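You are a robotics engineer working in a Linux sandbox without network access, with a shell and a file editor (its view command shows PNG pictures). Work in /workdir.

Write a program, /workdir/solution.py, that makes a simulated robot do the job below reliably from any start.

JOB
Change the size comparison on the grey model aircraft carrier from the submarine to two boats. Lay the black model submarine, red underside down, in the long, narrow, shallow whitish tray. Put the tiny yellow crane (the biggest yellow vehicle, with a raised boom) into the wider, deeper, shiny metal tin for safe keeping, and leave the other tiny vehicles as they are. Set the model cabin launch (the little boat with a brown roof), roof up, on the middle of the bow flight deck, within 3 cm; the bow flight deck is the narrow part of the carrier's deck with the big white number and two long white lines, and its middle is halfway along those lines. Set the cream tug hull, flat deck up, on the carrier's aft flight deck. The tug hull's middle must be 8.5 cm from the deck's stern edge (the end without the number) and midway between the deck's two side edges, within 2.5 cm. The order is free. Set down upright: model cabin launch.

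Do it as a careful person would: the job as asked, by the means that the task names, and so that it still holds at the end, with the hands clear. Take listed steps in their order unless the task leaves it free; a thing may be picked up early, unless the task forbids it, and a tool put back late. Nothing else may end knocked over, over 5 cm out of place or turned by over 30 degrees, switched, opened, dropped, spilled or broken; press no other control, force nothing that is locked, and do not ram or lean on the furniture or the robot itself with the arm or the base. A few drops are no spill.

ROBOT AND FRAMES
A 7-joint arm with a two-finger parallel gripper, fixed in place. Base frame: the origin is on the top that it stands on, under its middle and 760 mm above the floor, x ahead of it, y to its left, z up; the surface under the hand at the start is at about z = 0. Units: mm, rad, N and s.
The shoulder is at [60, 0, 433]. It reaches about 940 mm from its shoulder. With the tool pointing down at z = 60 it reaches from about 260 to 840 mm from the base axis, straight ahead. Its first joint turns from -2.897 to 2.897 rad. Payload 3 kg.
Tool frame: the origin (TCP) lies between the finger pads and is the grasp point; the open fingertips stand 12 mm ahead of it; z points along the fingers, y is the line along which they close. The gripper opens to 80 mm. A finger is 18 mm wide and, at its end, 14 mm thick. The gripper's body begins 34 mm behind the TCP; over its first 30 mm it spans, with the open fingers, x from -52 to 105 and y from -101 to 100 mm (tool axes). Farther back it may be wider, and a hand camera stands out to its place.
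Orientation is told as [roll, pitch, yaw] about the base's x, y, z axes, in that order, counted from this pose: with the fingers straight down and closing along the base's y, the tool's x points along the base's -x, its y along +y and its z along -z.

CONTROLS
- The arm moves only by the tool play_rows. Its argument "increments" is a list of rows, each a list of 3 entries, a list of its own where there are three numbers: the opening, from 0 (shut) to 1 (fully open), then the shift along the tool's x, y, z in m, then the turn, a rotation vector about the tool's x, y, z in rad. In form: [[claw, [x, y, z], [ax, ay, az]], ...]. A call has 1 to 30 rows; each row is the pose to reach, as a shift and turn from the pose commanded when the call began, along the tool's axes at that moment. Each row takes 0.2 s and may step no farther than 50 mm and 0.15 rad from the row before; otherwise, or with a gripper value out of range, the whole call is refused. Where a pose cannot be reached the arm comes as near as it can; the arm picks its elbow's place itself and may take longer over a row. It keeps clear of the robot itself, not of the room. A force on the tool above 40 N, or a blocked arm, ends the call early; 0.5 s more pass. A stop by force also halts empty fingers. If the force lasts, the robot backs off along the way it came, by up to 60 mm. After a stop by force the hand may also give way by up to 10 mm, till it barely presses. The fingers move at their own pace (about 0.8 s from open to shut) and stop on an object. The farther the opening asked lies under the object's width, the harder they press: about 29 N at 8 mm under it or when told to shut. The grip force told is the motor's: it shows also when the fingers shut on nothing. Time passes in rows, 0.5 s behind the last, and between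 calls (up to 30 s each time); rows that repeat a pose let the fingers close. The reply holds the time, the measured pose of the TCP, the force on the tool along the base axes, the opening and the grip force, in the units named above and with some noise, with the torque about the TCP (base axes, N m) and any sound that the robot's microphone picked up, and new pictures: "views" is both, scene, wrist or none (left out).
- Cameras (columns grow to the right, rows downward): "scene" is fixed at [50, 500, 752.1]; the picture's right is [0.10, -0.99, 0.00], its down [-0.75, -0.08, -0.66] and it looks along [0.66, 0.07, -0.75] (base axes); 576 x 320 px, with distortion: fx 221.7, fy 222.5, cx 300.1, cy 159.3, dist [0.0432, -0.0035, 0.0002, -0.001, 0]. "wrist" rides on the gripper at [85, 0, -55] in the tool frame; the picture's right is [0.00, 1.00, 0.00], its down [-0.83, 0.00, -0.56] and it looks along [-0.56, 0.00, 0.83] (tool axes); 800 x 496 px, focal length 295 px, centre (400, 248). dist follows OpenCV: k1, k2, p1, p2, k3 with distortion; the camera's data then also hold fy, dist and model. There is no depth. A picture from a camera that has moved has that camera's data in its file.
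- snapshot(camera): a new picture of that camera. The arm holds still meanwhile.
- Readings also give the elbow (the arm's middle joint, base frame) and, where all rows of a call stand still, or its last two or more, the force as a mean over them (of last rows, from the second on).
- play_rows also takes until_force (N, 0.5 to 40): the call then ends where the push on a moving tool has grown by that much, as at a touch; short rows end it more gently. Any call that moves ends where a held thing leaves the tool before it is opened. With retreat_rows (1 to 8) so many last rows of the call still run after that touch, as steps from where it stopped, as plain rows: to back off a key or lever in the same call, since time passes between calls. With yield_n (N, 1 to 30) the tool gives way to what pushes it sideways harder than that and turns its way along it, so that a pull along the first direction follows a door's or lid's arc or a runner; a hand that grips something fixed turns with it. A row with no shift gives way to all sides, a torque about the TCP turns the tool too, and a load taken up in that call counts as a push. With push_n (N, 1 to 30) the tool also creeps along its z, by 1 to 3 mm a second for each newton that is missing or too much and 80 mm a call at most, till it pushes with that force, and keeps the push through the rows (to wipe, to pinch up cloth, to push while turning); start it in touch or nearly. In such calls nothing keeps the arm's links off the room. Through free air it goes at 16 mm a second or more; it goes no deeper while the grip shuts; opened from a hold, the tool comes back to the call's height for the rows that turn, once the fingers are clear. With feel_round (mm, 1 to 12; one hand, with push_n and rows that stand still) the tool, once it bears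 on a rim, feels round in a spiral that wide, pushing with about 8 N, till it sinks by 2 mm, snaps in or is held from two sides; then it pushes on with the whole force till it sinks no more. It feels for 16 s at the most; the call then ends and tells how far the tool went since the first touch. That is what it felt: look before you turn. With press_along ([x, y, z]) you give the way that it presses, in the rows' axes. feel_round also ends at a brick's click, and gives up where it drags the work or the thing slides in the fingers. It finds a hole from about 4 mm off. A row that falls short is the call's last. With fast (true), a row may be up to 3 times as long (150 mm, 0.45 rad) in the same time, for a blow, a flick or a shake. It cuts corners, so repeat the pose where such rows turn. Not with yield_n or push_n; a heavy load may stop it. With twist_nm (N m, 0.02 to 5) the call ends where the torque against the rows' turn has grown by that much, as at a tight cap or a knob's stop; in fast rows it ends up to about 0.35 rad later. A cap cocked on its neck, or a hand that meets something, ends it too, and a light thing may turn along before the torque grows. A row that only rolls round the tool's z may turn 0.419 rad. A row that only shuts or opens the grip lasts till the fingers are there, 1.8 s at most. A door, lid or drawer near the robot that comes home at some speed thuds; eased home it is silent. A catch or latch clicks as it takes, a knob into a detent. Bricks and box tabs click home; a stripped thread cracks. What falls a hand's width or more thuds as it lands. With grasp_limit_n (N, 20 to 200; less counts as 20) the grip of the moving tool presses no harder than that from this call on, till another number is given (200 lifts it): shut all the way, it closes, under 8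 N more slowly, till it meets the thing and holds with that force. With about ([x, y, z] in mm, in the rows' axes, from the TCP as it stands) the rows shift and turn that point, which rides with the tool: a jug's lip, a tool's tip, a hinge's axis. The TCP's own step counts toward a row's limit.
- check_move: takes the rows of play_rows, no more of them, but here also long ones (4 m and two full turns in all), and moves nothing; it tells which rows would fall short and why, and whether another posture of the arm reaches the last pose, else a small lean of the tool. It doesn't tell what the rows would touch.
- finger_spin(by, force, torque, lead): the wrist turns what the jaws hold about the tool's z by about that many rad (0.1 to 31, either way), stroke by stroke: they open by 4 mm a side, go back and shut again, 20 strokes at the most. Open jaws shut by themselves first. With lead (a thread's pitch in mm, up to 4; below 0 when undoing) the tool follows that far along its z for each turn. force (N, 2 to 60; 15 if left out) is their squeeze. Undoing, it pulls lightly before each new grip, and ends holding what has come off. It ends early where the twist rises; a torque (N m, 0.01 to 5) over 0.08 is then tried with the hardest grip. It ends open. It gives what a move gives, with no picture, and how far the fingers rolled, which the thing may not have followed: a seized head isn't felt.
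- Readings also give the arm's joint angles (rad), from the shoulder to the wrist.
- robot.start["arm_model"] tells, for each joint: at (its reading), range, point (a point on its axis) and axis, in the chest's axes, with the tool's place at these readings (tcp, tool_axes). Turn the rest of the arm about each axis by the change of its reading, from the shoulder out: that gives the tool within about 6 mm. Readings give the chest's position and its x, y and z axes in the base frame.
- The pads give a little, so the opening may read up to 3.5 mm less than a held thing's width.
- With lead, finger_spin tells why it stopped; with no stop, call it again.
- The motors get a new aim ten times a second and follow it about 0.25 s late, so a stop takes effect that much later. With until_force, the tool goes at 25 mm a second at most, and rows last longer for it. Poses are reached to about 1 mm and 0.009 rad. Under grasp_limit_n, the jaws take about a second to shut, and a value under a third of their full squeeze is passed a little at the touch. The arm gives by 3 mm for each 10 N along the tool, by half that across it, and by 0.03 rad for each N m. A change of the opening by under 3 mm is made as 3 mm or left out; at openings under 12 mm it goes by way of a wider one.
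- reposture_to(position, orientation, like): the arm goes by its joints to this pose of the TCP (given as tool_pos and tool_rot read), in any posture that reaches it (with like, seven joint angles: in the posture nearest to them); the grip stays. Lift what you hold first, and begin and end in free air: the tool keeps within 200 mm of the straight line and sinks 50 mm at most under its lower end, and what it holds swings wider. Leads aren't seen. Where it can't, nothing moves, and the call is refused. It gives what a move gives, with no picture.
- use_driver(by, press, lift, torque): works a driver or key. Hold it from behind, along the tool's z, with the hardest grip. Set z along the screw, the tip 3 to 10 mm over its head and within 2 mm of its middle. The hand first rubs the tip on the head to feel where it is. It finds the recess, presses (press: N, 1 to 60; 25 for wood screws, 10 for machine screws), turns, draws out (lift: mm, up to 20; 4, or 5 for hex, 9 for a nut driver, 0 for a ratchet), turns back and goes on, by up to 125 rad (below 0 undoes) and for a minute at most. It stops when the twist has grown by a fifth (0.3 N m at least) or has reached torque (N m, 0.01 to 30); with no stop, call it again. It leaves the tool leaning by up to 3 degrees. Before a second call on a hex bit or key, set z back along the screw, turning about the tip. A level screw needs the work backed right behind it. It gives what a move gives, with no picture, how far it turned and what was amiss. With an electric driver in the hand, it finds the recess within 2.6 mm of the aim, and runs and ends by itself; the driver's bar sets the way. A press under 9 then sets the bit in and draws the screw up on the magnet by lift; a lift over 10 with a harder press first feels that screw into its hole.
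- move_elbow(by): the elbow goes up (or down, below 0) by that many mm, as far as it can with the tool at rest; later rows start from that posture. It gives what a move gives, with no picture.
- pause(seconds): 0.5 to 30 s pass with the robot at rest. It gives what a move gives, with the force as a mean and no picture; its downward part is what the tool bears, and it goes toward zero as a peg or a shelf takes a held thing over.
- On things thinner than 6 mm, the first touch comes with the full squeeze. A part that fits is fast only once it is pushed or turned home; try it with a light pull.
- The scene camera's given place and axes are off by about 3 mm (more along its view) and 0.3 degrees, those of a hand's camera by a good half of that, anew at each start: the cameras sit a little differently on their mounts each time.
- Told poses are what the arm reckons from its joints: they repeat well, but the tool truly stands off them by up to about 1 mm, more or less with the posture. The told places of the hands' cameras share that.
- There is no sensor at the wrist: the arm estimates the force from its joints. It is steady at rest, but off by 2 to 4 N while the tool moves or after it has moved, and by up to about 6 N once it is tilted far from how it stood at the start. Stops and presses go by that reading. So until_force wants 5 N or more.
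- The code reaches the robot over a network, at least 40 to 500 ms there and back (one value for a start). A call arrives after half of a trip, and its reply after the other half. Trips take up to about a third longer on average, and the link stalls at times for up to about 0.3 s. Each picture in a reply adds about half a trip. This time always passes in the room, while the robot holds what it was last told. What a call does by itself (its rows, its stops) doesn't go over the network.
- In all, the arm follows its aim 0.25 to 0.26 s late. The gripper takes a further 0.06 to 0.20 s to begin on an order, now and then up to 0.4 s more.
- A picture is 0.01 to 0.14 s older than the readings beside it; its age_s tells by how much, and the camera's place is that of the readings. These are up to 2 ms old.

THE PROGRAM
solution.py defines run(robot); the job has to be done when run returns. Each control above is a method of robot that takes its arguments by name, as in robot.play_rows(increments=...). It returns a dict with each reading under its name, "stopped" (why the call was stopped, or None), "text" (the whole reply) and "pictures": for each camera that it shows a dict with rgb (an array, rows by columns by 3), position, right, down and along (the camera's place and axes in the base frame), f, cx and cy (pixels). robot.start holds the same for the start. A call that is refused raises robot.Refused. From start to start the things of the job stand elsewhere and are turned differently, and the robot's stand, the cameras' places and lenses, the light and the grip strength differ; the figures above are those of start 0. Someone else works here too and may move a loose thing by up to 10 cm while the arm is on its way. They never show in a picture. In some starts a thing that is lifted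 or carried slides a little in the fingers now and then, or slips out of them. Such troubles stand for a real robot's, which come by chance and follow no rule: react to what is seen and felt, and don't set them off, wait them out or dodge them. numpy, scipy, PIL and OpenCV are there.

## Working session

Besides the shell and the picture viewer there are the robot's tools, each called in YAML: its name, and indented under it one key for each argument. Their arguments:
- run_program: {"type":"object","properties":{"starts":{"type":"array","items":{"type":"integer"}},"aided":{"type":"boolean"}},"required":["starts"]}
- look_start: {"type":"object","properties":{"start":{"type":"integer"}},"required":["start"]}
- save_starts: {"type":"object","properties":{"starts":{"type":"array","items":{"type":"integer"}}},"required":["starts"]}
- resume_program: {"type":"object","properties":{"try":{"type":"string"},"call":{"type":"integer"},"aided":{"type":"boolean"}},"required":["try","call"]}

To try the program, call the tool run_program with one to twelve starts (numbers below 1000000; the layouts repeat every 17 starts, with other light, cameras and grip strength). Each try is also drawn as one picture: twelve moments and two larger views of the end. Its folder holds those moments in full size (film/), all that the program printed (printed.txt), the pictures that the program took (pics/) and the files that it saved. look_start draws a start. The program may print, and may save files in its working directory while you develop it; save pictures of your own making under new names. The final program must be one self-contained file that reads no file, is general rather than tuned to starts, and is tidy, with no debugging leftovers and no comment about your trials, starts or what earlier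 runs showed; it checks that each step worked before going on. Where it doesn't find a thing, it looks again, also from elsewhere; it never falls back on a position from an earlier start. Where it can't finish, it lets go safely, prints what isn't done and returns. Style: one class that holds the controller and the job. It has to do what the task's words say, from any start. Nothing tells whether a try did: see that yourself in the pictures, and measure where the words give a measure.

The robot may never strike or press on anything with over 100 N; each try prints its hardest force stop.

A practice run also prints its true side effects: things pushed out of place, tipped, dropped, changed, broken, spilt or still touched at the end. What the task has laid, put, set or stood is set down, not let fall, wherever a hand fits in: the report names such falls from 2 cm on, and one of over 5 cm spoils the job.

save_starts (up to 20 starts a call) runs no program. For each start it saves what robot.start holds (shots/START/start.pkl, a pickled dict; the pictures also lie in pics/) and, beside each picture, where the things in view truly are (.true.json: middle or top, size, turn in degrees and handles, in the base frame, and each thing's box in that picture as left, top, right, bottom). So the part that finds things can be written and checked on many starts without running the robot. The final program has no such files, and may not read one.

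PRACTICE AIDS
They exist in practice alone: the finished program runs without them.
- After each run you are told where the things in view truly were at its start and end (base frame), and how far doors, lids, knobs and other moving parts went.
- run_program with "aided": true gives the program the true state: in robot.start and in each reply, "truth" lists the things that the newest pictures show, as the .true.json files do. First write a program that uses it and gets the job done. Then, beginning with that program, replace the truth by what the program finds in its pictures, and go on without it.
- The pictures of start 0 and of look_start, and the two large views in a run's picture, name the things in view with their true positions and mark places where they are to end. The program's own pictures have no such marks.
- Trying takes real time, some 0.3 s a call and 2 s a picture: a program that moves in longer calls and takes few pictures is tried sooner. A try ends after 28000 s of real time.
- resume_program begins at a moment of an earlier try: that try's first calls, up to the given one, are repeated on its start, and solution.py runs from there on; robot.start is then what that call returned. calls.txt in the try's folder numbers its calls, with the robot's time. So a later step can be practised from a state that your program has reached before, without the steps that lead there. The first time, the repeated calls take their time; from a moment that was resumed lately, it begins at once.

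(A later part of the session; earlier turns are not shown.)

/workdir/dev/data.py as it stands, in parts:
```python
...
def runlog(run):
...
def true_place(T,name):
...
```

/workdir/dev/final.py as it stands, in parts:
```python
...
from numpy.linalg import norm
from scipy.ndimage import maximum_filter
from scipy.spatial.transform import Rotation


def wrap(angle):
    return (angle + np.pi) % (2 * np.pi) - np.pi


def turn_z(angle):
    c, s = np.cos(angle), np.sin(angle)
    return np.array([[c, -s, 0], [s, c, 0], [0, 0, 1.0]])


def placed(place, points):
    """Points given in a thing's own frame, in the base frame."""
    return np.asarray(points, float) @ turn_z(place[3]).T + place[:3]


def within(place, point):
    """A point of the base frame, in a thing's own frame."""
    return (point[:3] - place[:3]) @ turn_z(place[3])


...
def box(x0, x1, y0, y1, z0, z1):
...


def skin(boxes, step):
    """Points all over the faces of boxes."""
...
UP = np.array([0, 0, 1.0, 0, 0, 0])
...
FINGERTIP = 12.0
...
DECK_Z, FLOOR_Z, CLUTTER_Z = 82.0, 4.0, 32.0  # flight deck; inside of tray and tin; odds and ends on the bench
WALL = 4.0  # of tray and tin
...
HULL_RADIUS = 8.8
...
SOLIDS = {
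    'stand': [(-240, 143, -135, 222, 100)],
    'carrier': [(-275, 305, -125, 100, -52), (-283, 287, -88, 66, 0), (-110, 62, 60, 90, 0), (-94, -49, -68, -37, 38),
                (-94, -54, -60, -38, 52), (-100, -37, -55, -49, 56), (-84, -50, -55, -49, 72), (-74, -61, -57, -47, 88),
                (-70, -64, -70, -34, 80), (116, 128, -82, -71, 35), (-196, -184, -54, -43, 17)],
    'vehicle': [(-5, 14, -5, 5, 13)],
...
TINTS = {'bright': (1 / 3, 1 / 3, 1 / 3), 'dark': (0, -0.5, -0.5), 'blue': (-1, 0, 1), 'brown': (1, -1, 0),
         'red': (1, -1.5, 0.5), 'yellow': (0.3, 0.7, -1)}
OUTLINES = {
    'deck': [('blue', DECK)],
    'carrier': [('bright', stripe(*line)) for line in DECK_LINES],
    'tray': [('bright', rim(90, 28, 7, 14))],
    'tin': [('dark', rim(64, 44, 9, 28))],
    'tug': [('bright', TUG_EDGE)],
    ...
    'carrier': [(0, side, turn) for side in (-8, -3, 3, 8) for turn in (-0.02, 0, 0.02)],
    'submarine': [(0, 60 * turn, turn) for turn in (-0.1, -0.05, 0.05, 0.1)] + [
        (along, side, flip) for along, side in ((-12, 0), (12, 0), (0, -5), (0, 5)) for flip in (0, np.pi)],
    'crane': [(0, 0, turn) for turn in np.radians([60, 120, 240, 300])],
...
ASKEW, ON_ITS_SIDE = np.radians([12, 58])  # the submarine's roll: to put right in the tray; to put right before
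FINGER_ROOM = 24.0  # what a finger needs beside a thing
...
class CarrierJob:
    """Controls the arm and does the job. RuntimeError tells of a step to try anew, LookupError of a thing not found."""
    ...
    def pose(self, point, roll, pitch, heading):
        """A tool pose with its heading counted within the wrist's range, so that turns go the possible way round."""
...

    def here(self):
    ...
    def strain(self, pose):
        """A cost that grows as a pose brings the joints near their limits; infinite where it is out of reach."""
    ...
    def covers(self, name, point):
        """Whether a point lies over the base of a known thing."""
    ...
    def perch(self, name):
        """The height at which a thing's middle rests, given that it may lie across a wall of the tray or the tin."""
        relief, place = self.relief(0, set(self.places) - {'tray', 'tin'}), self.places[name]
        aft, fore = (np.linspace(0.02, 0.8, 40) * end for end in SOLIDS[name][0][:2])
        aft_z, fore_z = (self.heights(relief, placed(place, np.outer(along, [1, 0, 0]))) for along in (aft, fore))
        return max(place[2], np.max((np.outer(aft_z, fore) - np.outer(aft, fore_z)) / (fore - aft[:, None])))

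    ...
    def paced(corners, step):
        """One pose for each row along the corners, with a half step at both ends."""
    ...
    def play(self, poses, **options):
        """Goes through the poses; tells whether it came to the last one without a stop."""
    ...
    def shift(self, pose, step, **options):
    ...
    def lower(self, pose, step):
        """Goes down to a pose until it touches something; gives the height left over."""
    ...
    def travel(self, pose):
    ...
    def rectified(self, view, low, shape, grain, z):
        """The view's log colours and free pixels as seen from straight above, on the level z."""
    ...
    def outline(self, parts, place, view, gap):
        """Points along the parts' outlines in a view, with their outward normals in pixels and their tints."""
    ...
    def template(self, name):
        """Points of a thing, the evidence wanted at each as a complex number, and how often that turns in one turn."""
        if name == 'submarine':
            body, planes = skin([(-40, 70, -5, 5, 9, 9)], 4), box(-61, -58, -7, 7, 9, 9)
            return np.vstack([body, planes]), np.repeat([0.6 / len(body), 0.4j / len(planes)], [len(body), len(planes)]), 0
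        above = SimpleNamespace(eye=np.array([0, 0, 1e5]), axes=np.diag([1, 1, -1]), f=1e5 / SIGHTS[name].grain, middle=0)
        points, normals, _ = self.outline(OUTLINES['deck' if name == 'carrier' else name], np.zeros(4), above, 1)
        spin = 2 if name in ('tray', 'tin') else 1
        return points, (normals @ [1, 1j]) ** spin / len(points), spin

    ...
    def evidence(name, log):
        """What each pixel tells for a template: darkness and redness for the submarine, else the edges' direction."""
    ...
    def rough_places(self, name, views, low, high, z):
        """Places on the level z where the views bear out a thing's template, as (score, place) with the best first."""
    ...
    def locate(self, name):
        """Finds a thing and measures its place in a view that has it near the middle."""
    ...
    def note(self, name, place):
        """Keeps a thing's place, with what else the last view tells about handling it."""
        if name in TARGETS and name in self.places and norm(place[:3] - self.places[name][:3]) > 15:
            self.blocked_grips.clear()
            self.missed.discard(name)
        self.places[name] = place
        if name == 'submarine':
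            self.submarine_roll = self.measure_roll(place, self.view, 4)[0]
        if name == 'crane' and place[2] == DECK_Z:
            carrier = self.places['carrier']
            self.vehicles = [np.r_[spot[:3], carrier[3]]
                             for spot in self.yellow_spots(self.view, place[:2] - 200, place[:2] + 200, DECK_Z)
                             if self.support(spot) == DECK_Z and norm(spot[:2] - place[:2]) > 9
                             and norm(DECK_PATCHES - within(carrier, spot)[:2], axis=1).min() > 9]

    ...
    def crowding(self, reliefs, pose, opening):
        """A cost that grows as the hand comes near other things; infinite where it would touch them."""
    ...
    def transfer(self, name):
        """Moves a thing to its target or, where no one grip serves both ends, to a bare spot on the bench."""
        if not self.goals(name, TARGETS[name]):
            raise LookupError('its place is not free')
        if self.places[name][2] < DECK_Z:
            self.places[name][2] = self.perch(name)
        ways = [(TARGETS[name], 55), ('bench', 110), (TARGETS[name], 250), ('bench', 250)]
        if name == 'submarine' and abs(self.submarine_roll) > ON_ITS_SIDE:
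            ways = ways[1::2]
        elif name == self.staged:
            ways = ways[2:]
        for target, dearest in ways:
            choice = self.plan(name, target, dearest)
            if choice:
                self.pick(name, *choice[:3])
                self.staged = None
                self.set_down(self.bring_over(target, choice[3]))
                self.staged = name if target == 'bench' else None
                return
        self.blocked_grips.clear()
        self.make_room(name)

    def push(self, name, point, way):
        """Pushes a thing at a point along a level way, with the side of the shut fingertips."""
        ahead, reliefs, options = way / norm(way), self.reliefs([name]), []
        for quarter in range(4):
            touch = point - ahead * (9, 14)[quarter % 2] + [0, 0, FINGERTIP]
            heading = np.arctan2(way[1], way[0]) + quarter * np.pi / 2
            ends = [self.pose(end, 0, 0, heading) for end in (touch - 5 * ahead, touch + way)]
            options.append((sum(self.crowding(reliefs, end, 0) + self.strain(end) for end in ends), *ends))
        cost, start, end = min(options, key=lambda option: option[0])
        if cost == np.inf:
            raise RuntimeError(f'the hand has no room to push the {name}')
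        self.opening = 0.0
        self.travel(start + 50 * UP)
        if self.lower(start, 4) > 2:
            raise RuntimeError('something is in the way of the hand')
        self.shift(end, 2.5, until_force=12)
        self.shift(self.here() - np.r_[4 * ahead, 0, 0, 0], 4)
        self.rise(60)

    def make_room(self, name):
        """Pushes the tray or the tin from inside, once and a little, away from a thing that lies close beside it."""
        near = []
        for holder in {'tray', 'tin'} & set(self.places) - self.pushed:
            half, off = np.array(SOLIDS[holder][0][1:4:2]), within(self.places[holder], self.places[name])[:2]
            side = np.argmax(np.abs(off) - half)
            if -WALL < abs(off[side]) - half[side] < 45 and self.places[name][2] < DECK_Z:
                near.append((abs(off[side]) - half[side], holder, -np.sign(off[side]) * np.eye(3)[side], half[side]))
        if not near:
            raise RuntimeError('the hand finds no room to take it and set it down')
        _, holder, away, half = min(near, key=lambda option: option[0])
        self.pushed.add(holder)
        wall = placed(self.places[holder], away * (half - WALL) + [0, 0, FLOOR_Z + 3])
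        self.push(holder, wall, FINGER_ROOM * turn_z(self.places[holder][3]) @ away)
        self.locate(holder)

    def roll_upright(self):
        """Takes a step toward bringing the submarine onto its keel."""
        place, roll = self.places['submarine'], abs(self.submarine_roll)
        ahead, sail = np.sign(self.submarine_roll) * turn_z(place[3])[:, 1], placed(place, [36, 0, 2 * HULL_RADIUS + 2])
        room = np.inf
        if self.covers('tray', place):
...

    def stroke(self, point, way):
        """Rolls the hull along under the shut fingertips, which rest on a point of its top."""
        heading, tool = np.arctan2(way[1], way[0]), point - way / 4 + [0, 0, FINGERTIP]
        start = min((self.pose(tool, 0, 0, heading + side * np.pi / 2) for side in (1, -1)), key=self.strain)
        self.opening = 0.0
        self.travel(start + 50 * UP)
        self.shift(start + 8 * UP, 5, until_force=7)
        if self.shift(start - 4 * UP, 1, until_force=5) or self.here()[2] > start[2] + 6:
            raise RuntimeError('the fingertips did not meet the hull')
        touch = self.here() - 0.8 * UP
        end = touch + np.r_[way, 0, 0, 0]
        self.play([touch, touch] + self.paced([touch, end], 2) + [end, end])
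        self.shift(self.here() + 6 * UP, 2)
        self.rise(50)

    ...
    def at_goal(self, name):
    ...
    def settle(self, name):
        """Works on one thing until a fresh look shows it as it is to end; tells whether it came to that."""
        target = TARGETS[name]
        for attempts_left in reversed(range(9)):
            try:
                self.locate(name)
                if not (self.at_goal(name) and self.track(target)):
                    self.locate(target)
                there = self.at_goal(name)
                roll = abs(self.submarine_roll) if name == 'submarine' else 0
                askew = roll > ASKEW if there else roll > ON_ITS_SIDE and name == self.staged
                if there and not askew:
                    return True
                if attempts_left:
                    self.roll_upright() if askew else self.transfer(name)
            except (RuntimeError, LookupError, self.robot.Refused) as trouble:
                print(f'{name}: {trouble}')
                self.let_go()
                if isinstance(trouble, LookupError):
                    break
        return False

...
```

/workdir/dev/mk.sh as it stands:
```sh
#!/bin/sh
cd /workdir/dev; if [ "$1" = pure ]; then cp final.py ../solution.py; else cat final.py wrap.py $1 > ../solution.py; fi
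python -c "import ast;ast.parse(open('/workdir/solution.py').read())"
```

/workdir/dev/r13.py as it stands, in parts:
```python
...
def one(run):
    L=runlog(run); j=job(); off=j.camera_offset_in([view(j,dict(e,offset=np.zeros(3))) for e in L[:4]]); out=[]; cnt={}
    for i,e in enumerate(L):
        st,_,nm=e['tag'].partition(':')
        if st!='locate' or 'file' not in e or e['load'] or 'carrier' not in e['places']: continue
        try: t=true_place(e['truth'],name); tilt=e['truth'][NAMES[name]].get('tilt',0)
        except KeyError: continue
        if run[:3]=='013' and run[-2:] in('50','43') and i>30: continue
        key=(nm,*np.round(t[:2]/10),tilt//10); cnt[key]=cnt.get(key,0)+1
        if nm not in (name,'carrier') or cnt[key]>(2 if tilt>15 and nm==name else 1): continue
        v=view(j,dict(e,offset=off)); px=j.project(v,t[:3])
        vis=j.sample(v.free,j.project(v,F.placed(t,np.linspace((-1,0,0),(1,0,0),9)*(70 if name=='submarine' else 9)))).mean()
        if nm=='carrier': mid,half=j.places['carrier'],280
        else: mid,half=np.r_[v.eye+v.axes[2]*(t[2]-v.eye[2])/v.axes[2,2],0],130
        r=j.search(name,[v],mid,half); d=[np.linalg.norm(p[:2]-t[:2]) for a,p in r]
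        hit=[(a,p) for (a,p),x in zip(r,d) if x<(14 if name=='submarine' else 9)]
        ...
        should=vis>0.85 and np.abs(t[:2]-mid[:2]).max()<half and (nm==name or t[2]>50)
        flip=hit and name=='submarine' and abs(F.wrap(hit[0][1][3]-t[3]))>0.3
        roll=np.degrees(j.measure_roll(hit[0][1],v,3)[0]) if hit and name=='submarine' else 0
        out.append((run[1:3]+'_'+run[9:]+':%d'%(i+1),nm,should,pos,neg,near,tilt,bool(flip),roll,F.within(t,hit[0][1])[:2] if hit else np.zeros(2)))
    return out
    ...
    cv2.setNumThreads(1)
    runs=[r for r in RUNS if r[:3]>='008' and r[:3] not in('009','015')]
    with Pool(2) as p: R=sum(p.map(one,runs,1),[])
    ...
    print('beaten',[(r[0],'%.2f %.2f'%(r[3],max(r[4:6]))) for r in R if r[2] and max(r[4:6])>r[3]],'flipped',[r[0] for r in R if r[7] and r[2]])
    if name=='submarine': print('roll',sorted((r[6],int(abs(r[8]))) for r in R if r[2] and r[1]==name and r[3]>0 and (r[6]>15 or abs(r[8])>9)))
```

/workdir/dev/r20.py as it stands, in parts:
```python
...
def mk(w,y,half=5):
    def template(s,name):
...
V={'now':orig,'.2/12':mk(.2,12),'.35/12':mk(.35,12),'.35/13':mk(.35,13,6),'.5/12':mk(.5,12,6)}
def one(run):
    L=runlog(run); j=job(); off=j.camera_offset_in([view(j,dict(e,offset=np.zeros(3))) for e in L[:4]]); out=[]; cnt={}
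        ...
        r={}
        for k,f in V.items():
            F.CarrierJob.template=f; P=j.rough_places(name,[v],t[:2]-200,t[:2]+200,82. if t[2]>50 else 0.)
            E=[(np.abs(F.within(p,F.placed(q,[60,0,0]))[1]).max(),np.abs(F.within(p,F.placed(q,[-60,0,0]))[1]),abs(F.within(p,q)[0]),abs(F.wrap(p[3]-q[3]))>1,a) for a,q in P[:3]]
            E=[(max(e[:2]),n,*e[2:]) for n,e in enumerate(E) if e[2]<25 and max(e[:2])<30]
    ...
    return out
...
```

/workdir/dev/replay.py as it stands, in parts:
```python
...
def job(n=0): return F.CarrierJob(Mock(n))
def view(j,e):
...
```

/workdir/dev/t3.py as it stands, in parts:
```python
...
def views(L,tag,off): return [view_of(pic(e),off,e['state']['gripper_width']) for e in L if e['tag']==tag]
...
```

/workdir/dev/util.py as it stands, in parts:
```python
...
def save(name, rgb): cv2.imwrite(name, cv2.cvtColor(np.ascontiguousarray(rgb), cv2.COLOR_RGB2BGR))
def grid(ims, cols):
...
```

```bash
cd /workdir/dev; python - <<'E'
s=open('r20.py').read()
a=s.index('def mk('); b=s.index('def one(')
s=s[:a]+'''from scipy.ndimage import maximum_filter
def rough(j,views,low,high,z,weights):
    grain=2; shape=tuple(np.ceil((high-low)/grain).astype(int)[::-1]); p1,w1,_=j.template(name)
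    above=SimpleNamespace(eye=np.array([0,0,1e5]),axes=np.diag([1,1,-1]),f=1e5/grain,middle=0)
    p2,nr,_=j.outline(F.OUTLINES[name][:1],np.zeros(4),above,1); w2=(nr@[1,1j])/len(p2)
    log,free=j.rectified(views[0],low,shape,grain,z+9); f1=np.complex64(free*j.evidence(name,log))
    dy,dx=np.gradient(cv2.GaussianBlur(log,(0,0),0.7),axis=(0,1)); ed=-(dx+1j*dy)@np.float32(F.TINTS['dark']); f2=np.complex64(free*ed/np.hypot(np.abs(ed),0.04))
    radius=40; best={k:np.zeros(shape,np.float32) for k in weights}; hd={k:np.zeros(shape) for k in weights}
    for h in np.linspace(0,2*np.pi,130,endpoint=False):
        S=[]
        for pts,w,spin,field in((p1,w1,0,f1),(p2,w2,1,f2)):
            cells=np.round(pts@F.turn_z(h).T/grain).astype(int)+radius; K=np.zeros((2*radius+1,)*2,np.complex64); np.add.at(K,(cells[:,1],cells[:,0]),w*np.exp(1j*spin*h))
            S+=[cv2.filter2D(part(field).copy(),-1,part(K).copy(),borderType=cv2.BORDER_CONSTANT) for part in(np.real,np.imag)]
        for k,w in weights.items():
            sc=w[0]*S[0]+w[1]*S[1]+w[2]*(S[2]+S[3]); hd[k][sc>best[k]]=h; best[k]=np.maximum(best[k],sc)
    out={}
    for k in weights:
        b=best[k]; ys,xs=np.nonzero((b==maximum_filter(b,7))&(b>0.2)); out[k]=[(b[y,x],np.array([low[0]+x*grain,low[1]+y*grain,z,hd[k][y,x]])) for y,x in sorted(zip(ys,xs),key=lambda c:-b[c])]
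    return out
V={'now':(1,1,0),'edge':(0,0,1),'half':(.5,.5,.5),'edge+red':(0,.6,.75),'third':(.3,.4,.7)}
'''+s[b:]
s=s.replace('''        for k,f in V.items():
            F.CarrierJob.template=f; P=j.rough_places(name,[v],t[:2]-200,t[:2]+200,82. if t[2]>50 else 0.)
''','''        for k,P in rough(j,[v],t[:2]-170,t[:2]+170,82. if t[2]>50 else 0.,V).items():
''')
open('r21.py','w').write(s)
E
time OMP_NUM_THREADS=1 python r21.py
```

```text
now 338 err>4 207 >7 152 missed [] rank>0 46 along>10 48 flip 32.0 min score [0.51 0.53 0.56]
edge 338 err>4 127 >7 103 missed [('13_35:21', 111), ('13_35:91', 66), ('13_48:12', 56), ('16_61:5', 0), ('19_80:21', 110), ('19_80:32', 20), ('19_81:35', 21), ('19_81:37', 21), ('19_81:41', 21), ('19_89:12', 20)] rank>0 134 along>10 178 flip 126.0 min score [0.6  0.62 0.65]
half 338 err>4 117 >7 94 missed [('13_50:12', 59)] rank>0 79 along>10 67 flip 58.0 min score [0.51 0.56 0.58]
edge+red 338 err>4 84 >7 71 missed [('13_48:12', 56)] rank>0 87 along>10 64 flip 66.0 min score [0.53 0.56 0.57]
third 338 err>4 106 >7 90 missed [('19_81:41', 21)] rank>0 99 along>10 84 flip 70.0 min score [0.55 0.57 0.57]
real	2m40.593s
user	5m11.672s
sys	0m3.594s
```

```bash
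cd /workdir/dev; python - <<'E'
from show import *
ims=[]
for run,k in (('019_start88',31),('019_start90',13),('017_start76',6),('016_start62',6),('017_start70',6),('016_start64',6)):
    L=runlog(run); j=job(); e=L[k-1]; v=view(j,e); t=true_place(e['truth'],'submarine'); t[2]=82*(t[2]>50)
    P=j.rough_places('submarine',[v],t[:2]-170,t[:2]+170,t[2])
    print(run,e['tag'],[(round(float(a),2),F.within(t,q)[:2].round().tolist(),round(np.degrees(F.wrap(q[3]-t[3])))) for a,q in P[:4]])
    log,free=j.rectified(v,t[:2]-100,(100,100),2,t[2]+9); ev=j.evidence('submarine',log)*free
    im=np.uint8(np.dstack([127+127*ev.imag,127+127*ev.real,127+127*ev.real])); ims.append(cv2.resize(im,(400,400),interpolation=cv2.INTER_NEAREST))
save('/tmp/a.png',grid(ims,3))
E
```

```text
019_start88 locate:submarine [(0.9, [-2.0, 10.0], 7), (0.41, [49.0, 49.0], 94), (0.41, [-8.0, -22.0], -23), (0.39, [-27.0, 48.0], 91)]
019_start90 locate:submarine [(0.78, [-3.0, -5.0], -5), (0.55, [-10.0, -29.0], -32), (0.53, [-47.0, 71.0], 85), (0.48, [63.0, 2.0], -17)]
017_start76 locate:submarine [(0.92, [-2.0, -7.0], -3), (0.57, [28.0, -7.0], -6), (0.56, [-28.0, -1.0], -9), (0.56, [-17.0, 184.0], 15)]
016_start62 locate:submarine [(0.91, [-4.0, -6.0], -3), (0.61, [-32.0, -0.0], -9), (0.57, [22.0, -7.0], 177), (0.49, [-27.0, -21.0], 24)]
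017_start70 locate:submarine [(0.94, [-0.0, -6.0], -3), (0.58, [36.0, -8.0], 177), (0.57, [-30.0, -4.0], -6), (0.57, [46.0, -8.0], 180)]
016_start64 locate:submarine [(0.92, [-6.0, -5.0], -3), (0.6, [-34.0, 2.0], -9), (0.58, [38.0, -6.0], -180), (0.5, [-116.0, 25.0], 156)]
```

View /tmp/a.png

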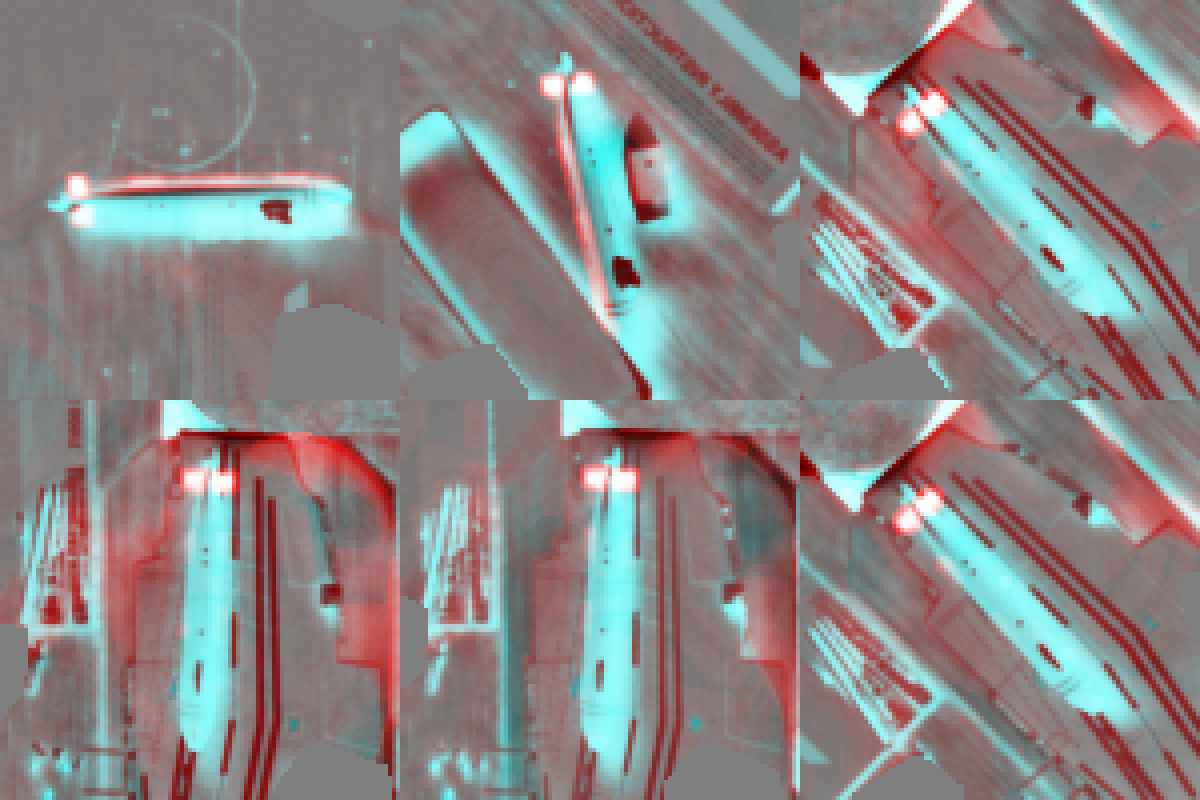

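```bash
cd /workdir/dev; python - <<'E'
s=open('final.py').read()
def rep(a,b):
    global s
    assert s.count(a)==1,(s.count(a),a); s=s.replace(a,b)
rep("""            body, planes = skin([(-40, 70, -5, 5, 9, 9)], 4), box(-61, -58, -7, 7, 9, 9)
""","""            body = skin([(-40, 24, -6, 6, 9, 9), (52, 66, -5, 5, 9, 9)], 4)  # without the bright masts
            planes = box(-61, -58, -7, 7, 9, 9)
""")
rep("""    'submarine': [(0, 60 * turn, turn) for turn in (-0.1, -0.05, 0.05, 0.1)] + [
        (along, side, flip) for along, side in ((-12, 0), (12, 0), (0, -5), (0, 5)) for flip in (0, np.pi)],""",
"""    'submarine': [(0, 60 * turn, turn) for turn in (-0.16, -0.1, -0.05, 0.05, 0.1, 0.16)] + [
        (along, side, flip) for along, side in ((-12, 0), (12, 0), (0, -5), (0, 5), (0, -10), (0, 10))
        for flip in (0, np.pi)],""")
# handling
rep("        return max(place[2], np.max((np.outer(aft_z, fore) - np.outer(aft, fore_z)) / (fore - aft[:, None])))",
    "        return np.max((np.outer(aft_z, fore) - np.outer(aft, fore_z)) / (fore - aft[:, None]))")
rep("""        if self.places[name][2] < DECK_Z:
            self.places[name][2] = self.perch(name)
        ways =""","        ways =")
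rep("""                there = self.at_goal(name)
""","""                if self.places[name][2] < DECK_Z:
                    self.places[name][2] = self.perch(name)
                there = self.at_goal(name)
""")
a=s.index("    def push(self, name, point, way):"); b=s.index("    def stroke(self, point, way):")
s=s[:a]+'''    def push(self, name, point, way):
        """Pushes a thing at a point along a way, with the side of the shut fingertips."""
        heading, reliefs, options = np.arctan2(way[1], way[0]), self.reliefs([name]), []
        ahead = turn_z(heading)[:, 0]
        for quarter, pitch in [(0, 0), (2, 0), *product((1, 3), (0, -0.25, 0.25))]:
            touch = point - ahead * (9, 14)[quarter % 2] + [0, 0, FINGERTIP + 6 * abs(pitch)]
            ends = [self.pose(end, 0, pitch, heading + quarter * np.pi / 2) for end in (touch - 5 * ahead, touch + way)]
            options.append((40 * abs(pitch) + sum(self.crowding(reliefs, end, 0) + self.strain(end) for end in ends), *ends))
        cost, start, end = min(options, key=lambda option: option[0])
        if cost == np.inf:
            raise RuntimeError(f'the hand has no room to push the {name}')
        self.opening = 0.0
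        self.travel(start + 50 * UP)
        if self.lower(start, 4) > 2:
            raise RuntimeError('something is in the way of the hand')
        self.play(self.paced([start, start + np.r_[5 * ahead, 0, 0, 0], end], 2.5), until_force=12)
        self.shift(self.here() - np.r_[4 * ahead, 0, 0, 0], 4)
        self.rise(60)

    def make_room(self, name):
        """Pushes the tray or the tin from inside, once and a little, away from a thing that lies close beside it."""
        near = []
        for holder in {'tray', 'tin'} & set(self.places) - self.pushed:
            half, off = np.array(SOLIDS[holder][0][1:4:2]), within(self.places[holder], self.places[name])[:2]
            side = np.argmax(np.abs(off) - half)
            if -WALL < abs(off[side]) - half[side] < 45 and self.places[name][2] < DECK_Z:
                near.append((abs(off[side]) - half[side], holder, -np.sign(off[side]) * np.eye(3)[side], half[side]))
        if not near:
            raise LookupError('the hand finds no room to take it and set it down')
        _, holder, away, half = min(near, key=lambda option: option[0])
        wall = placed(self.places[holder], away * (half - WALL) + [0, 0, FLOOR_Z + 3])
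        self.push(holder, wall, FINGER_ROOM * turn_z(self.places[holder][3]) @ away)
        self.pushed.add(holder)
        self.locate(holder)

    def tuck_in(self):
        """Pushes that end of the submarine into the tray which sticks out the most."""
        tray = self.places['tray']
        ends = np.array([within(tray, end) for end in placed(self.places['submarine'], [[70, 0, 0], [-70, 0, 0]])])
        ways = (np.clip(ends, [-72, -8, 0], [72, 8, 0]) - ends) * [1, 1, 0]
        end, way = max(zip(ends, ways), key=lambda pair: norm(pair[1]))
        extra = 6 * way / max(norm(way), 1e-6)
        self.push('submarine', placed(tray, np.r_[(end - extra)[:2], 15.5]), turn_z(tray[3]) @ (way + extra / 3))

    def roll_upright(self):
        """Takes a step toward bringing the submarine onto its keel."""
        place, roll = self.places['submarine'], abs(self.submarine_roll)
        ahead, sail = np.sign(self.submarine_roll) * turn_z(place[3])[:, 1], placed(place, [36, 0, 2 * HULL_RADIUS + 2])
        room = np.inf
        if self.covers('tray', place):
            ends = placed(place, [[50, 0, 0], [-30, 0, 0]]) - self.places['tray'][:3]
            across = turn_z(self.places['tray'][3])[:, 1]
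            room = max(SOLIDS['tray'][0][3] - WALL - HULL_RADIUS - np.max(ends @ across * (across @ ahead)), 0)
        way = min(HULL_RADIUS * roll, room)
        if way > 0.7 * HULL_RADIUS * roll:
            self.stroke(placed(place, [-10, 0, 2 * HULL_RADIUS]), (2.3 * way + 2) * ahead)
        elif roll < ON_ITS_SIDE:  # against the wall it turns on the spot, with the sail as a lever
            lean, rise = 25 * np.sin(roll), 30 * (1 - np.cos(roll))
            self.push('submarine', sail - (lean + 2) * ahead, (lean + way) * ahead + [0, 0, rise])
        else:  # the hull must come away from the wall before it can roll
            self.push('submarine', placed(place, [10, 0, 11.5]) + HULL_RADIUS * ahead, (room - 15) * ahead)

'''+s[b:]
rep("""        self.blocked_grips.clear()
        self.make_room(name)
""","""        self.blocked_grips.clear()
        if name == 'submarine' and self.covers('tray', self.places[name]):
            self.tuck_in()
        else:
            self.make_room(name)
""")
open('final.py','w').write(s)
E
sed -i "s/runs=\[r for r in RUNS if r\[:3\]>='008' and r\[:3\] not in('009','015')\]/runs=[r for r in RUNS if r[:3]>=sys.argv[2] and r[:3] not in('009','015')]/; s/cnt\[key\]>(2 if/cnt[key]>(4 if/; s/measure_roll(hit\[0\]\[1\],v,3)/measure_roll(hit[0][1],v,4)/; s/print('roll',sorted((/print('roll',sorted({(/; s/abs(r\[8\])>9)))/abs(r[8])>9)}))/" r13.py; time OMP_NUM_THREADS=1 python r13.py submarine 017
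```

```text
submarine upright 55 median 0.74 err [1.04 0.72] low ['19_81:25 0.50 t13', '19_82:12 0.50 t5', '19_80:58 0.54 t14', '19_83:32 0.62 t8', '17_75:10 0.64 t8']
submarine tilted 94 median 0.62 err [1.32 5.22] low ['19_81:38 0.42 t21', '19_81:36 0.43 t21', '19_88:29 0.45 t110', '19_80:52 0.45 t51', '19_83:12 0.47 t119']
   neg ['19_83:20 0.30', '19_83:18 0.26', '18_86:22 0.18', '18_80:6 0.15', '19_89:6 0.14']
carrier upright 28 median 0.45 err [1.31 1.1 ] low ['17_70:5 0.00 t0', '17_78:5 0.22 t0', '19_82:5 0.32 t0', '18_82:5 0.32 t0', '18_87:5 0.34 t0']
   neg ['17_73:5 0.13', '19_90:5 0.11', '18_81:5 0.07', '19_81:5 0.02', '17_78:21 0.00']
beaten [] flipped ['19_88:29']
roll [(8, 22), (13, 9), (14, 12), (17, 12), (17, 16), (18, 16), (19, 12), (19, 16), (19, 22), (19, 25), (19, 28), (19, 32), (20, 28), (20, 32), (21, 28), (21, 32), (22, 25), (22, 28), (22, 32), (22, 35), (23, 28), (26, 28), (26, 32), (27, 38), (28, 35), (28, 38), (40, 44), (45, 51), (46, 44), (47, 48), (50, 48), (50, 51), (50, 54), (51, 54), (52, 54), (70, 70), (71, 74), (86, 86), (103, 106), (104, 102), (104, 106), (110, 110), (110, 114), (110, 118), (112, 118), (112, 126), (119, 126), (126, 126), (130, 126)]
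real	6m6.699s
user	11m55.557s
sys	0m3.359s
```

```bash
cd /workdir/dev; ls -la; wc -l final.py; cat mk.sh; cat wrap.py; cat x_near.py; cat s2.sh
```

```text
total 452
drwxr-xr-x 2 agent agent  4096 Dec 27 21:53 .
drwxr-xr-x 7 agent agent  4096 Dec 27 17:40 ..
-rw-r--r-- 1 agent agent 22615 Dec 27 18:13 aided.py
-rw-r--r-- 1 agent agent  1950 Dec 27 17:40 base.py
-rw-r--r-- 1 agent agent  2295 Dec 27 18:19 cal.py
-rw-r--r-- 1 agent agent   198 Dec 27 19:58 cat2.py
-rw-r--r-- 1 agent agent  1610 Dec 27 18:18 data.py
-rw-r--r-- 1 agent agent 13950 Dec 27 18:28 eyes.py
-rw-r--r-- 1 agent agent 68019 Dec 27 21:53 final.py
-rw-r--r-- 1 agent agent 58572 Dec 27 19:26 final_v1.py
-rw-r--r-- 1 agent agent 62007 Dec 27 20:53 final_v2.py
-rw-r--r-- 1 agent agent  1310 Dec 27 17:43 kin.py
-rw-r--r-- 1 agent agent  1014 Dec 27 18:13 mc.py
-rwxr-xr-x 1 agent agent   200 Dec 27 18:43 mk.sh
-rw-r--r-- 1 agent agent  1999 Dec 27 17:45 ov1.py
-rw-r--r-- 1 agent agent   800 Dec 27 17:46 ov2.py
-rw-r--r-- 1 agent agent   557 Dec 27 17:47 ov3.py
-rw-r--r-- 1 agent agent  1363 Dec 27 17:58 plantest.py
-rw-r--r-- 1 agent agent   497 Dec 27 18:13 plantest_mock.py
-rw-r--r-- 1 agent agent  1045 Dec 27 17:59 pt2.py
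-rw-r--r-- 1 agent agent  1222 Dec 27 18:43 r1.py
-rw-r--r-- 1 agent agent  1435 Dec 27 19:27 r10.py
-rw-r--r-- 1 agent agent   906 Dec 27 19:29 r11.py
-rw-r--r-- 1 agent agent  1432 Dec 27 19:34 r12.py
-rw-r--r-- 1 agent agent  2904 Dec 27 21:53 r13.py
-rw-r--r-- 1 agent agent  3036 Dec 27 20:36 r14.py
-rw-r--r-- 1 agent agent  1742 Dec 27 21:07 r15.py
-rw-r--r-- 1 agent agent  1065 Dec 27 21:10 r16.py
-rw-r--r-- 1 agent agent  1892 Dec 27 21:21 r17.py
-rw-r--r-- 1 agent agent  1798 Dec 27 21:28 r18.py
-rw-r--r-- 1 agent agent   731 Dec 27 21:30 r19.py
-rw-r--r-- 1 agent agent   878 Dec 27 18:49 r2.py
-rw-r--r-- 1 agent agent  2527 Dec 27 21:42 r20.py
-rw-r--r-- 1 agent agent  3666 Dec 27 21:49 r21.py
-rw-r--r-- 1 agent agent   681 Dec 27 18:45 r3.py
-rw-r--r-- 1 agent agent   830 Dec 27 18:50 r4.py
-rw-r--r-- 1 agent agent  1325 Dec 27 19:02 r5.py
-rw-r--r-- 1 agent agent   677 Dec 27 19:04 r6.py
-rw-r--r-- 1 agent agent   768 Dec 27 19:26 r7.py
-rw-r--r-- 1 agent agent   225 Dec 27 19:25 r8.py
-rw-r--r-- 1 agent agent  1314 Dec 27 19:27 r9.py
-rw-r--r-- 1 agent agent   893 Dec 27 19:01 replay.py
-rwxr-xr-x 1 agent agent   635 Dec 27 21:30 s2.sh
-rw-r--r-- 1 agent agent   989 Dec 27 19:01 show.py
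-rw-r--r-- 1 agent agent  1332 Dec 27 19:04 summ.py
-rw-r--r-- 1 agent agent  1269 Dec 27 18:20 t1.py
-rw-r--r-- 1 agent agent  1553 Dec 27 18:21 t2.py
-rw-r--r-- 1 agent agent  1312 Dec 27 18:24 t3.py
-rw-r--r-- 1 agent agent   436 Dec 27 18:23 t4.py
-rw-r--r-- 1 agent agent  1582 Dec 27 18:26 t5.py
-rw-r--r-- 1 agent agent  2651 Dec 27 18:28 t6.py
-rw-r--r-- 1 agent agent  1878 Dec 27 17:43 util.py
-rw-r--r-- 1 agent agent   230 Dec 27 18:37 v1.py
-rw-r--r-- 1 agent agent  5334 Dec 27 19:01 wrap.py
-rw-r--r-- 1 agent agent  1089 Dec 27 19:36 x_drop.py
-rw-r--r-- 1 agent agent  1821 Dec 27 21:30 x_near.py
-rw-r--r-- 1 agent agent  1008 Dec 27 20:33 x_neg.py
-rw-r--r-- 1 agent agent   776 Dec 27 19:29 x_rim.py
-rw-r--r-- 1 agent agent   298 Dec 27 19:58 z.py
1182 final.py
#!/bin/sh
cd /workdir/dev; if [ "$1" = pure ]; then cp final.py ../solution.py; else cat final.py wrap.py $1 > ../solution.py; fi
python -c "import ast;ast.parse(open('/workdir/solution.py').read())"


# ======================= development wrapper =======================
import pickle as _pk, time as _tm, sys as _sys, traceback as _tb
_NAMES = {'submarine': 'model submarine', 'crane': 'tiny crash crane', 'launch': 'model cabin launch', 'tug': 'tug hull', 'tray': 'weighing tray', 'tin': 'offcut tin'}
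class _Spy:
    def __init__(s, robot):
        s.r = robot; s.start = robot.start; s.Refused = robot.Refused; s.truth = {}; s.job = None; s.log = []; s.clock = 0; s.npic = 0
        s.take(robot.start)
    def say(s, *a): print('%6.1f' % s.clock, *a, file=open('say.txt', 'a'))
    def take(s, rep):
        s.clock = rep.get('clock', s.clock)
        for t in rep.get('truth') or []:
            if 'size' not in t: continue
            key = t['name'] + ('/top' if 'top' in t else ''); old = s.truth.get(key)
            if old and s.job and s.job.load is None and 'sprue' not in key and 'tractor' not in key and np.abs(np.subtract(t.get('centre', t.get('top')), old.get('centre', old.get('top')))).max() > 3:
                s.say('   TRUTH moved', key, old.get('centre', old.get('top')), old['yaw'], '->', t.get('centre', t.get('top')), t['yaw'], t.get('tilt'))
            s.truth[key] = t
    def __getattr__(s, k):
        f = getattr(s.r, k)
        def g(**kw):
            rep = f(**kw); s.take(rep)
            if rep.get('stopped'): s.say('   STOP', rep['stopped'][:70], rep['tool_pos'], rep['ft_force'], rep['gripper_width'], rep.get('sound'))
            elif rep.get('sound'): s.say('   SOUND', rep['sound'])
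            if k == 'check_move' and 'every row is in reach' not in rep['text']: s.say('   check', rep['text'][:150].replace('\n', ';'))
            if k == 'reposture_to': s.say('   REPOSTURE', kw)
            if k == 'snapshot':
                j = s.job; fr = _sys._getframe(2); tag = []
                while fr and len(tag) < 12:
                    n = fr.f_code.co_name
                    if n in ('locate', 'pick', 'look_round', 'bring_over'): tag.append(n + ':' + str(fr.f_locals.get('target', fr.f_locals.get('name', ''))) + (':%s' % fr.f_locals.get('height') if n == 'pick' else '')); break
                    fr = fr.f_back
                s.npic += 1
                s.log.append({'tag': tag[0] if tag else '', 'pic': {a: b for a, b in rep['pictures']['wrist'].items() if a != 'rgb'}, 'state': {a: b for a, b in j.state.items() if a not in ('pictures', 'truth')},
                              'truth': dict(s.truth), 'load': j.load and vars(j.load), 'places': {a: b.copy() for a, b in j.places.items()}, 'offset': j.camera_offset})
                _pk.dump(s.log, open('log.pkl', 'wb'))
            return rep
        return g
    def err(s, name, p):
        try:
            if name == 'carrier':
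                t = s.truth['aft flight deck/top']; yaw = np.radians(t['yaw'] + 180); tp = np.r_[placed(np.r_[t['top'], yaw], [189, 2, 0]), yaw]
            elif name == 'tray':
                t = s.truth['weighing tray/top']; tp = np.r_[t['top'][:2], 0, np.radians(t['yaw'])]
            else:
                t = s.truth[_NAMES[name]]; tp = np.r_[t['centre'][:2], t['foot_top_z'][0], np.radians(t['yaw'] + {'submarine': 180, 'tug': 180, 'crane': 207}.get(name, 0))]
        except KeyError: return ''
        return 'err %s %d° tilt %s' % (within(tp, p).round(1), np.degrees(wrap(p[3] - tp[3])), t.get('tilt'))
class _Dev(CarrierJob):
    def search(s, name, views, middle, half):
        t0 = _tm.process_time(); r = super().search(name, views, middle, half)
        s.robot.say('search#%d' % s.robot.npic, name, len(views), *(['%.2f' % r[0][0], r[0][1].round(2), s.robot.err(name, r[0][1])] if r else ['none']),
                    'rival', ['%.2f' % a for a, p in r[1:] if norm(p[:2] - r[0][1][:2]) > 15][:2], 'cpu %.1f' % (_tm.process_time() - t0))
        return r
    def track(s, name):
        p, sc = s.refine(name, s.places[name], s.view); d = norm(p[:2] - s.places[name][:2]); r = super().track(name)
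        s.robot.say('track#%d' % s.robot.npic, name, r, '%.2f' % sc, 'd %.1f' % d, s.robot.err(name, p)); return r
    def note(s, name, place):
        super().note(name, place)
        if name == 'submarine': s.robot.say('   roll %d' % np.degrees(s.submarine_roll))
        if name == 'crane' and place[2] > 50: s.robot.say('   vehicles', [within(s.places['carrier'], v)[:2].round().tolist() for v in s.vehicles], 'crane', within(s.places['carrier'], place).round())
    def plan(s, name, target, dearest):
        t0 = _tm.process_time(); r = super().plan(name, target, dearest)
        s.robot.say('plan', name, target, dearest, r and (np.round(r[0], 1), round(r[1]), round(np.degrees(r[2])), r[3].round(1)), 'cpu %.1f' % (_tm.process_time() - t0)); return r
    def release(s):
        s.robot.say('release', s.here().round(1), 'w', s.state['gripper_width'], 'F', s.state['ft_force']); super().release()
    def roll_upright(s):
        s.robot.say('ROLL_UPRIGHT'); super().roll_upright()
    def unwind(s, pose):
        s.robot.say('UNWIND', pose.round(2), s.state['text'].replace('\n', ';')[:500]); super().unwind(pose)
    def let_go(s):
        s.robot.say('LET_GO', repr(_sys.exc_info()[1]), s.load and s.load.name); super().let_go()
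def run(robot):
    np.set_printoptions(suppress=True, linewidth=200)
    spy = _Spy(robot); spy.job = _Dev(spy); spy.job.run()

class _X(_Dev):
    dropped = False
    def set_down(s, goal):
        if s.load.name == 'submarine' and s.dropped < _N and s.covers('tray', goal):
            s.dropped += 1; s.pushed = set(); rng = np.random.default_rng(int(_tm.time() * 1000) % 100000)
            off = [rng.uniform(-30, 30), rng.choice([-1, 1]) * rng.uniform(*_SIDE), 0]; turn = rng.uniform(-1, 1) * _TURN
            g = np.r_[placed(goal, off), goal[3] + turn]
            s.travel(s.carried(s.load.grasp, s.load.place, g) + _H * UP)
            s.robot.say('   TRUTH DROP', np.round(off), round(np.degrees(turn)))
            s.set_opening(s.state['gripper_width'] + 5); s.set_opening(s.opening); s.set_opening(0)
        return super().set_down(goal)
    def locate(s, name):
        try: super().locate(name)
        finally:
            if s.dropped and name == 'submarine':
                t = s.robot.truth[_NAMES[name]]; s.robot.say('   TRUTH now', within(s.places['tray'], np.array(t['centre'], float)).round(), round(np.degrees(wrap(2 * (np.radians(t['yaw']) - s.places['tray'][3])) / 2)), 'z', t['foot_top_z'], 'tilt', t.get('tilt'))
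    def make_room(s, name):
        s.robot.say('MAKE_ROOM'); super().make_room(name)
    def push(s, name, point, way):
        s.robot.say('PUSH', name, round(norm(way))); super().push(name, point, way)
    def stroke(s, point, way):
        s.robot.say('STROKE', round(norm(way))); super().stroke(point, way)
    def perch(s, name):
        r = super().perch(name); s.robot.say('   TRUTH perch %.1f' % r); return r
    def run(s):
        s.survey(); s.robot.say('   TRUTH RESULT', s.settle('submarine') or s.settle('submarine'))
_SIDE, _TURN, _H, _N = (10, 32), 0.4, 50, 3
def run(robot):
    np.set_printoptions(suppress=True, linewidth=200)
    spy = _Spy(robot); spy.job = _X(spy); spy.job.run()
#!/bin/sh
for d in /workdir/runs/$1_start${2:-*}; do echo "== ${d##*/}"; sed -n '/TRUTH DROP/,$p' $d/say.txt | grep -v 'STOP.*force on the tool changed\|TRUTH moved\|track.*True\|search.*tray\|search.*carrier\|slipped\|ROLL_UP\|perch 0.0\|plan.*None\|MAKE_ROOM\|release' | sed 's/array(//g; s/ cpu.*//; s/  */ /g; s/ *[0-9.]* search#\([0-9]*\) submarine \([0-9]\) \([0-9.]*\) .*rival.*/#\1:\3/; s/^ *[0-9.]* //; s/TRUTH //; s/plan submarine \([a-z]*\) [0-9]* (\[ *\([-0-9]*\)\. , 0\. , \([0-9.]*\), \([0-9]*\).*/plan \1 \2 \3 \4/; s/ z \[.*\] tilt/ t/' | cut -c1-110 | head -${N:-70} | tr '\n' '|' | sed 's/|DROP/\nDROP/g'; echo; done
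```

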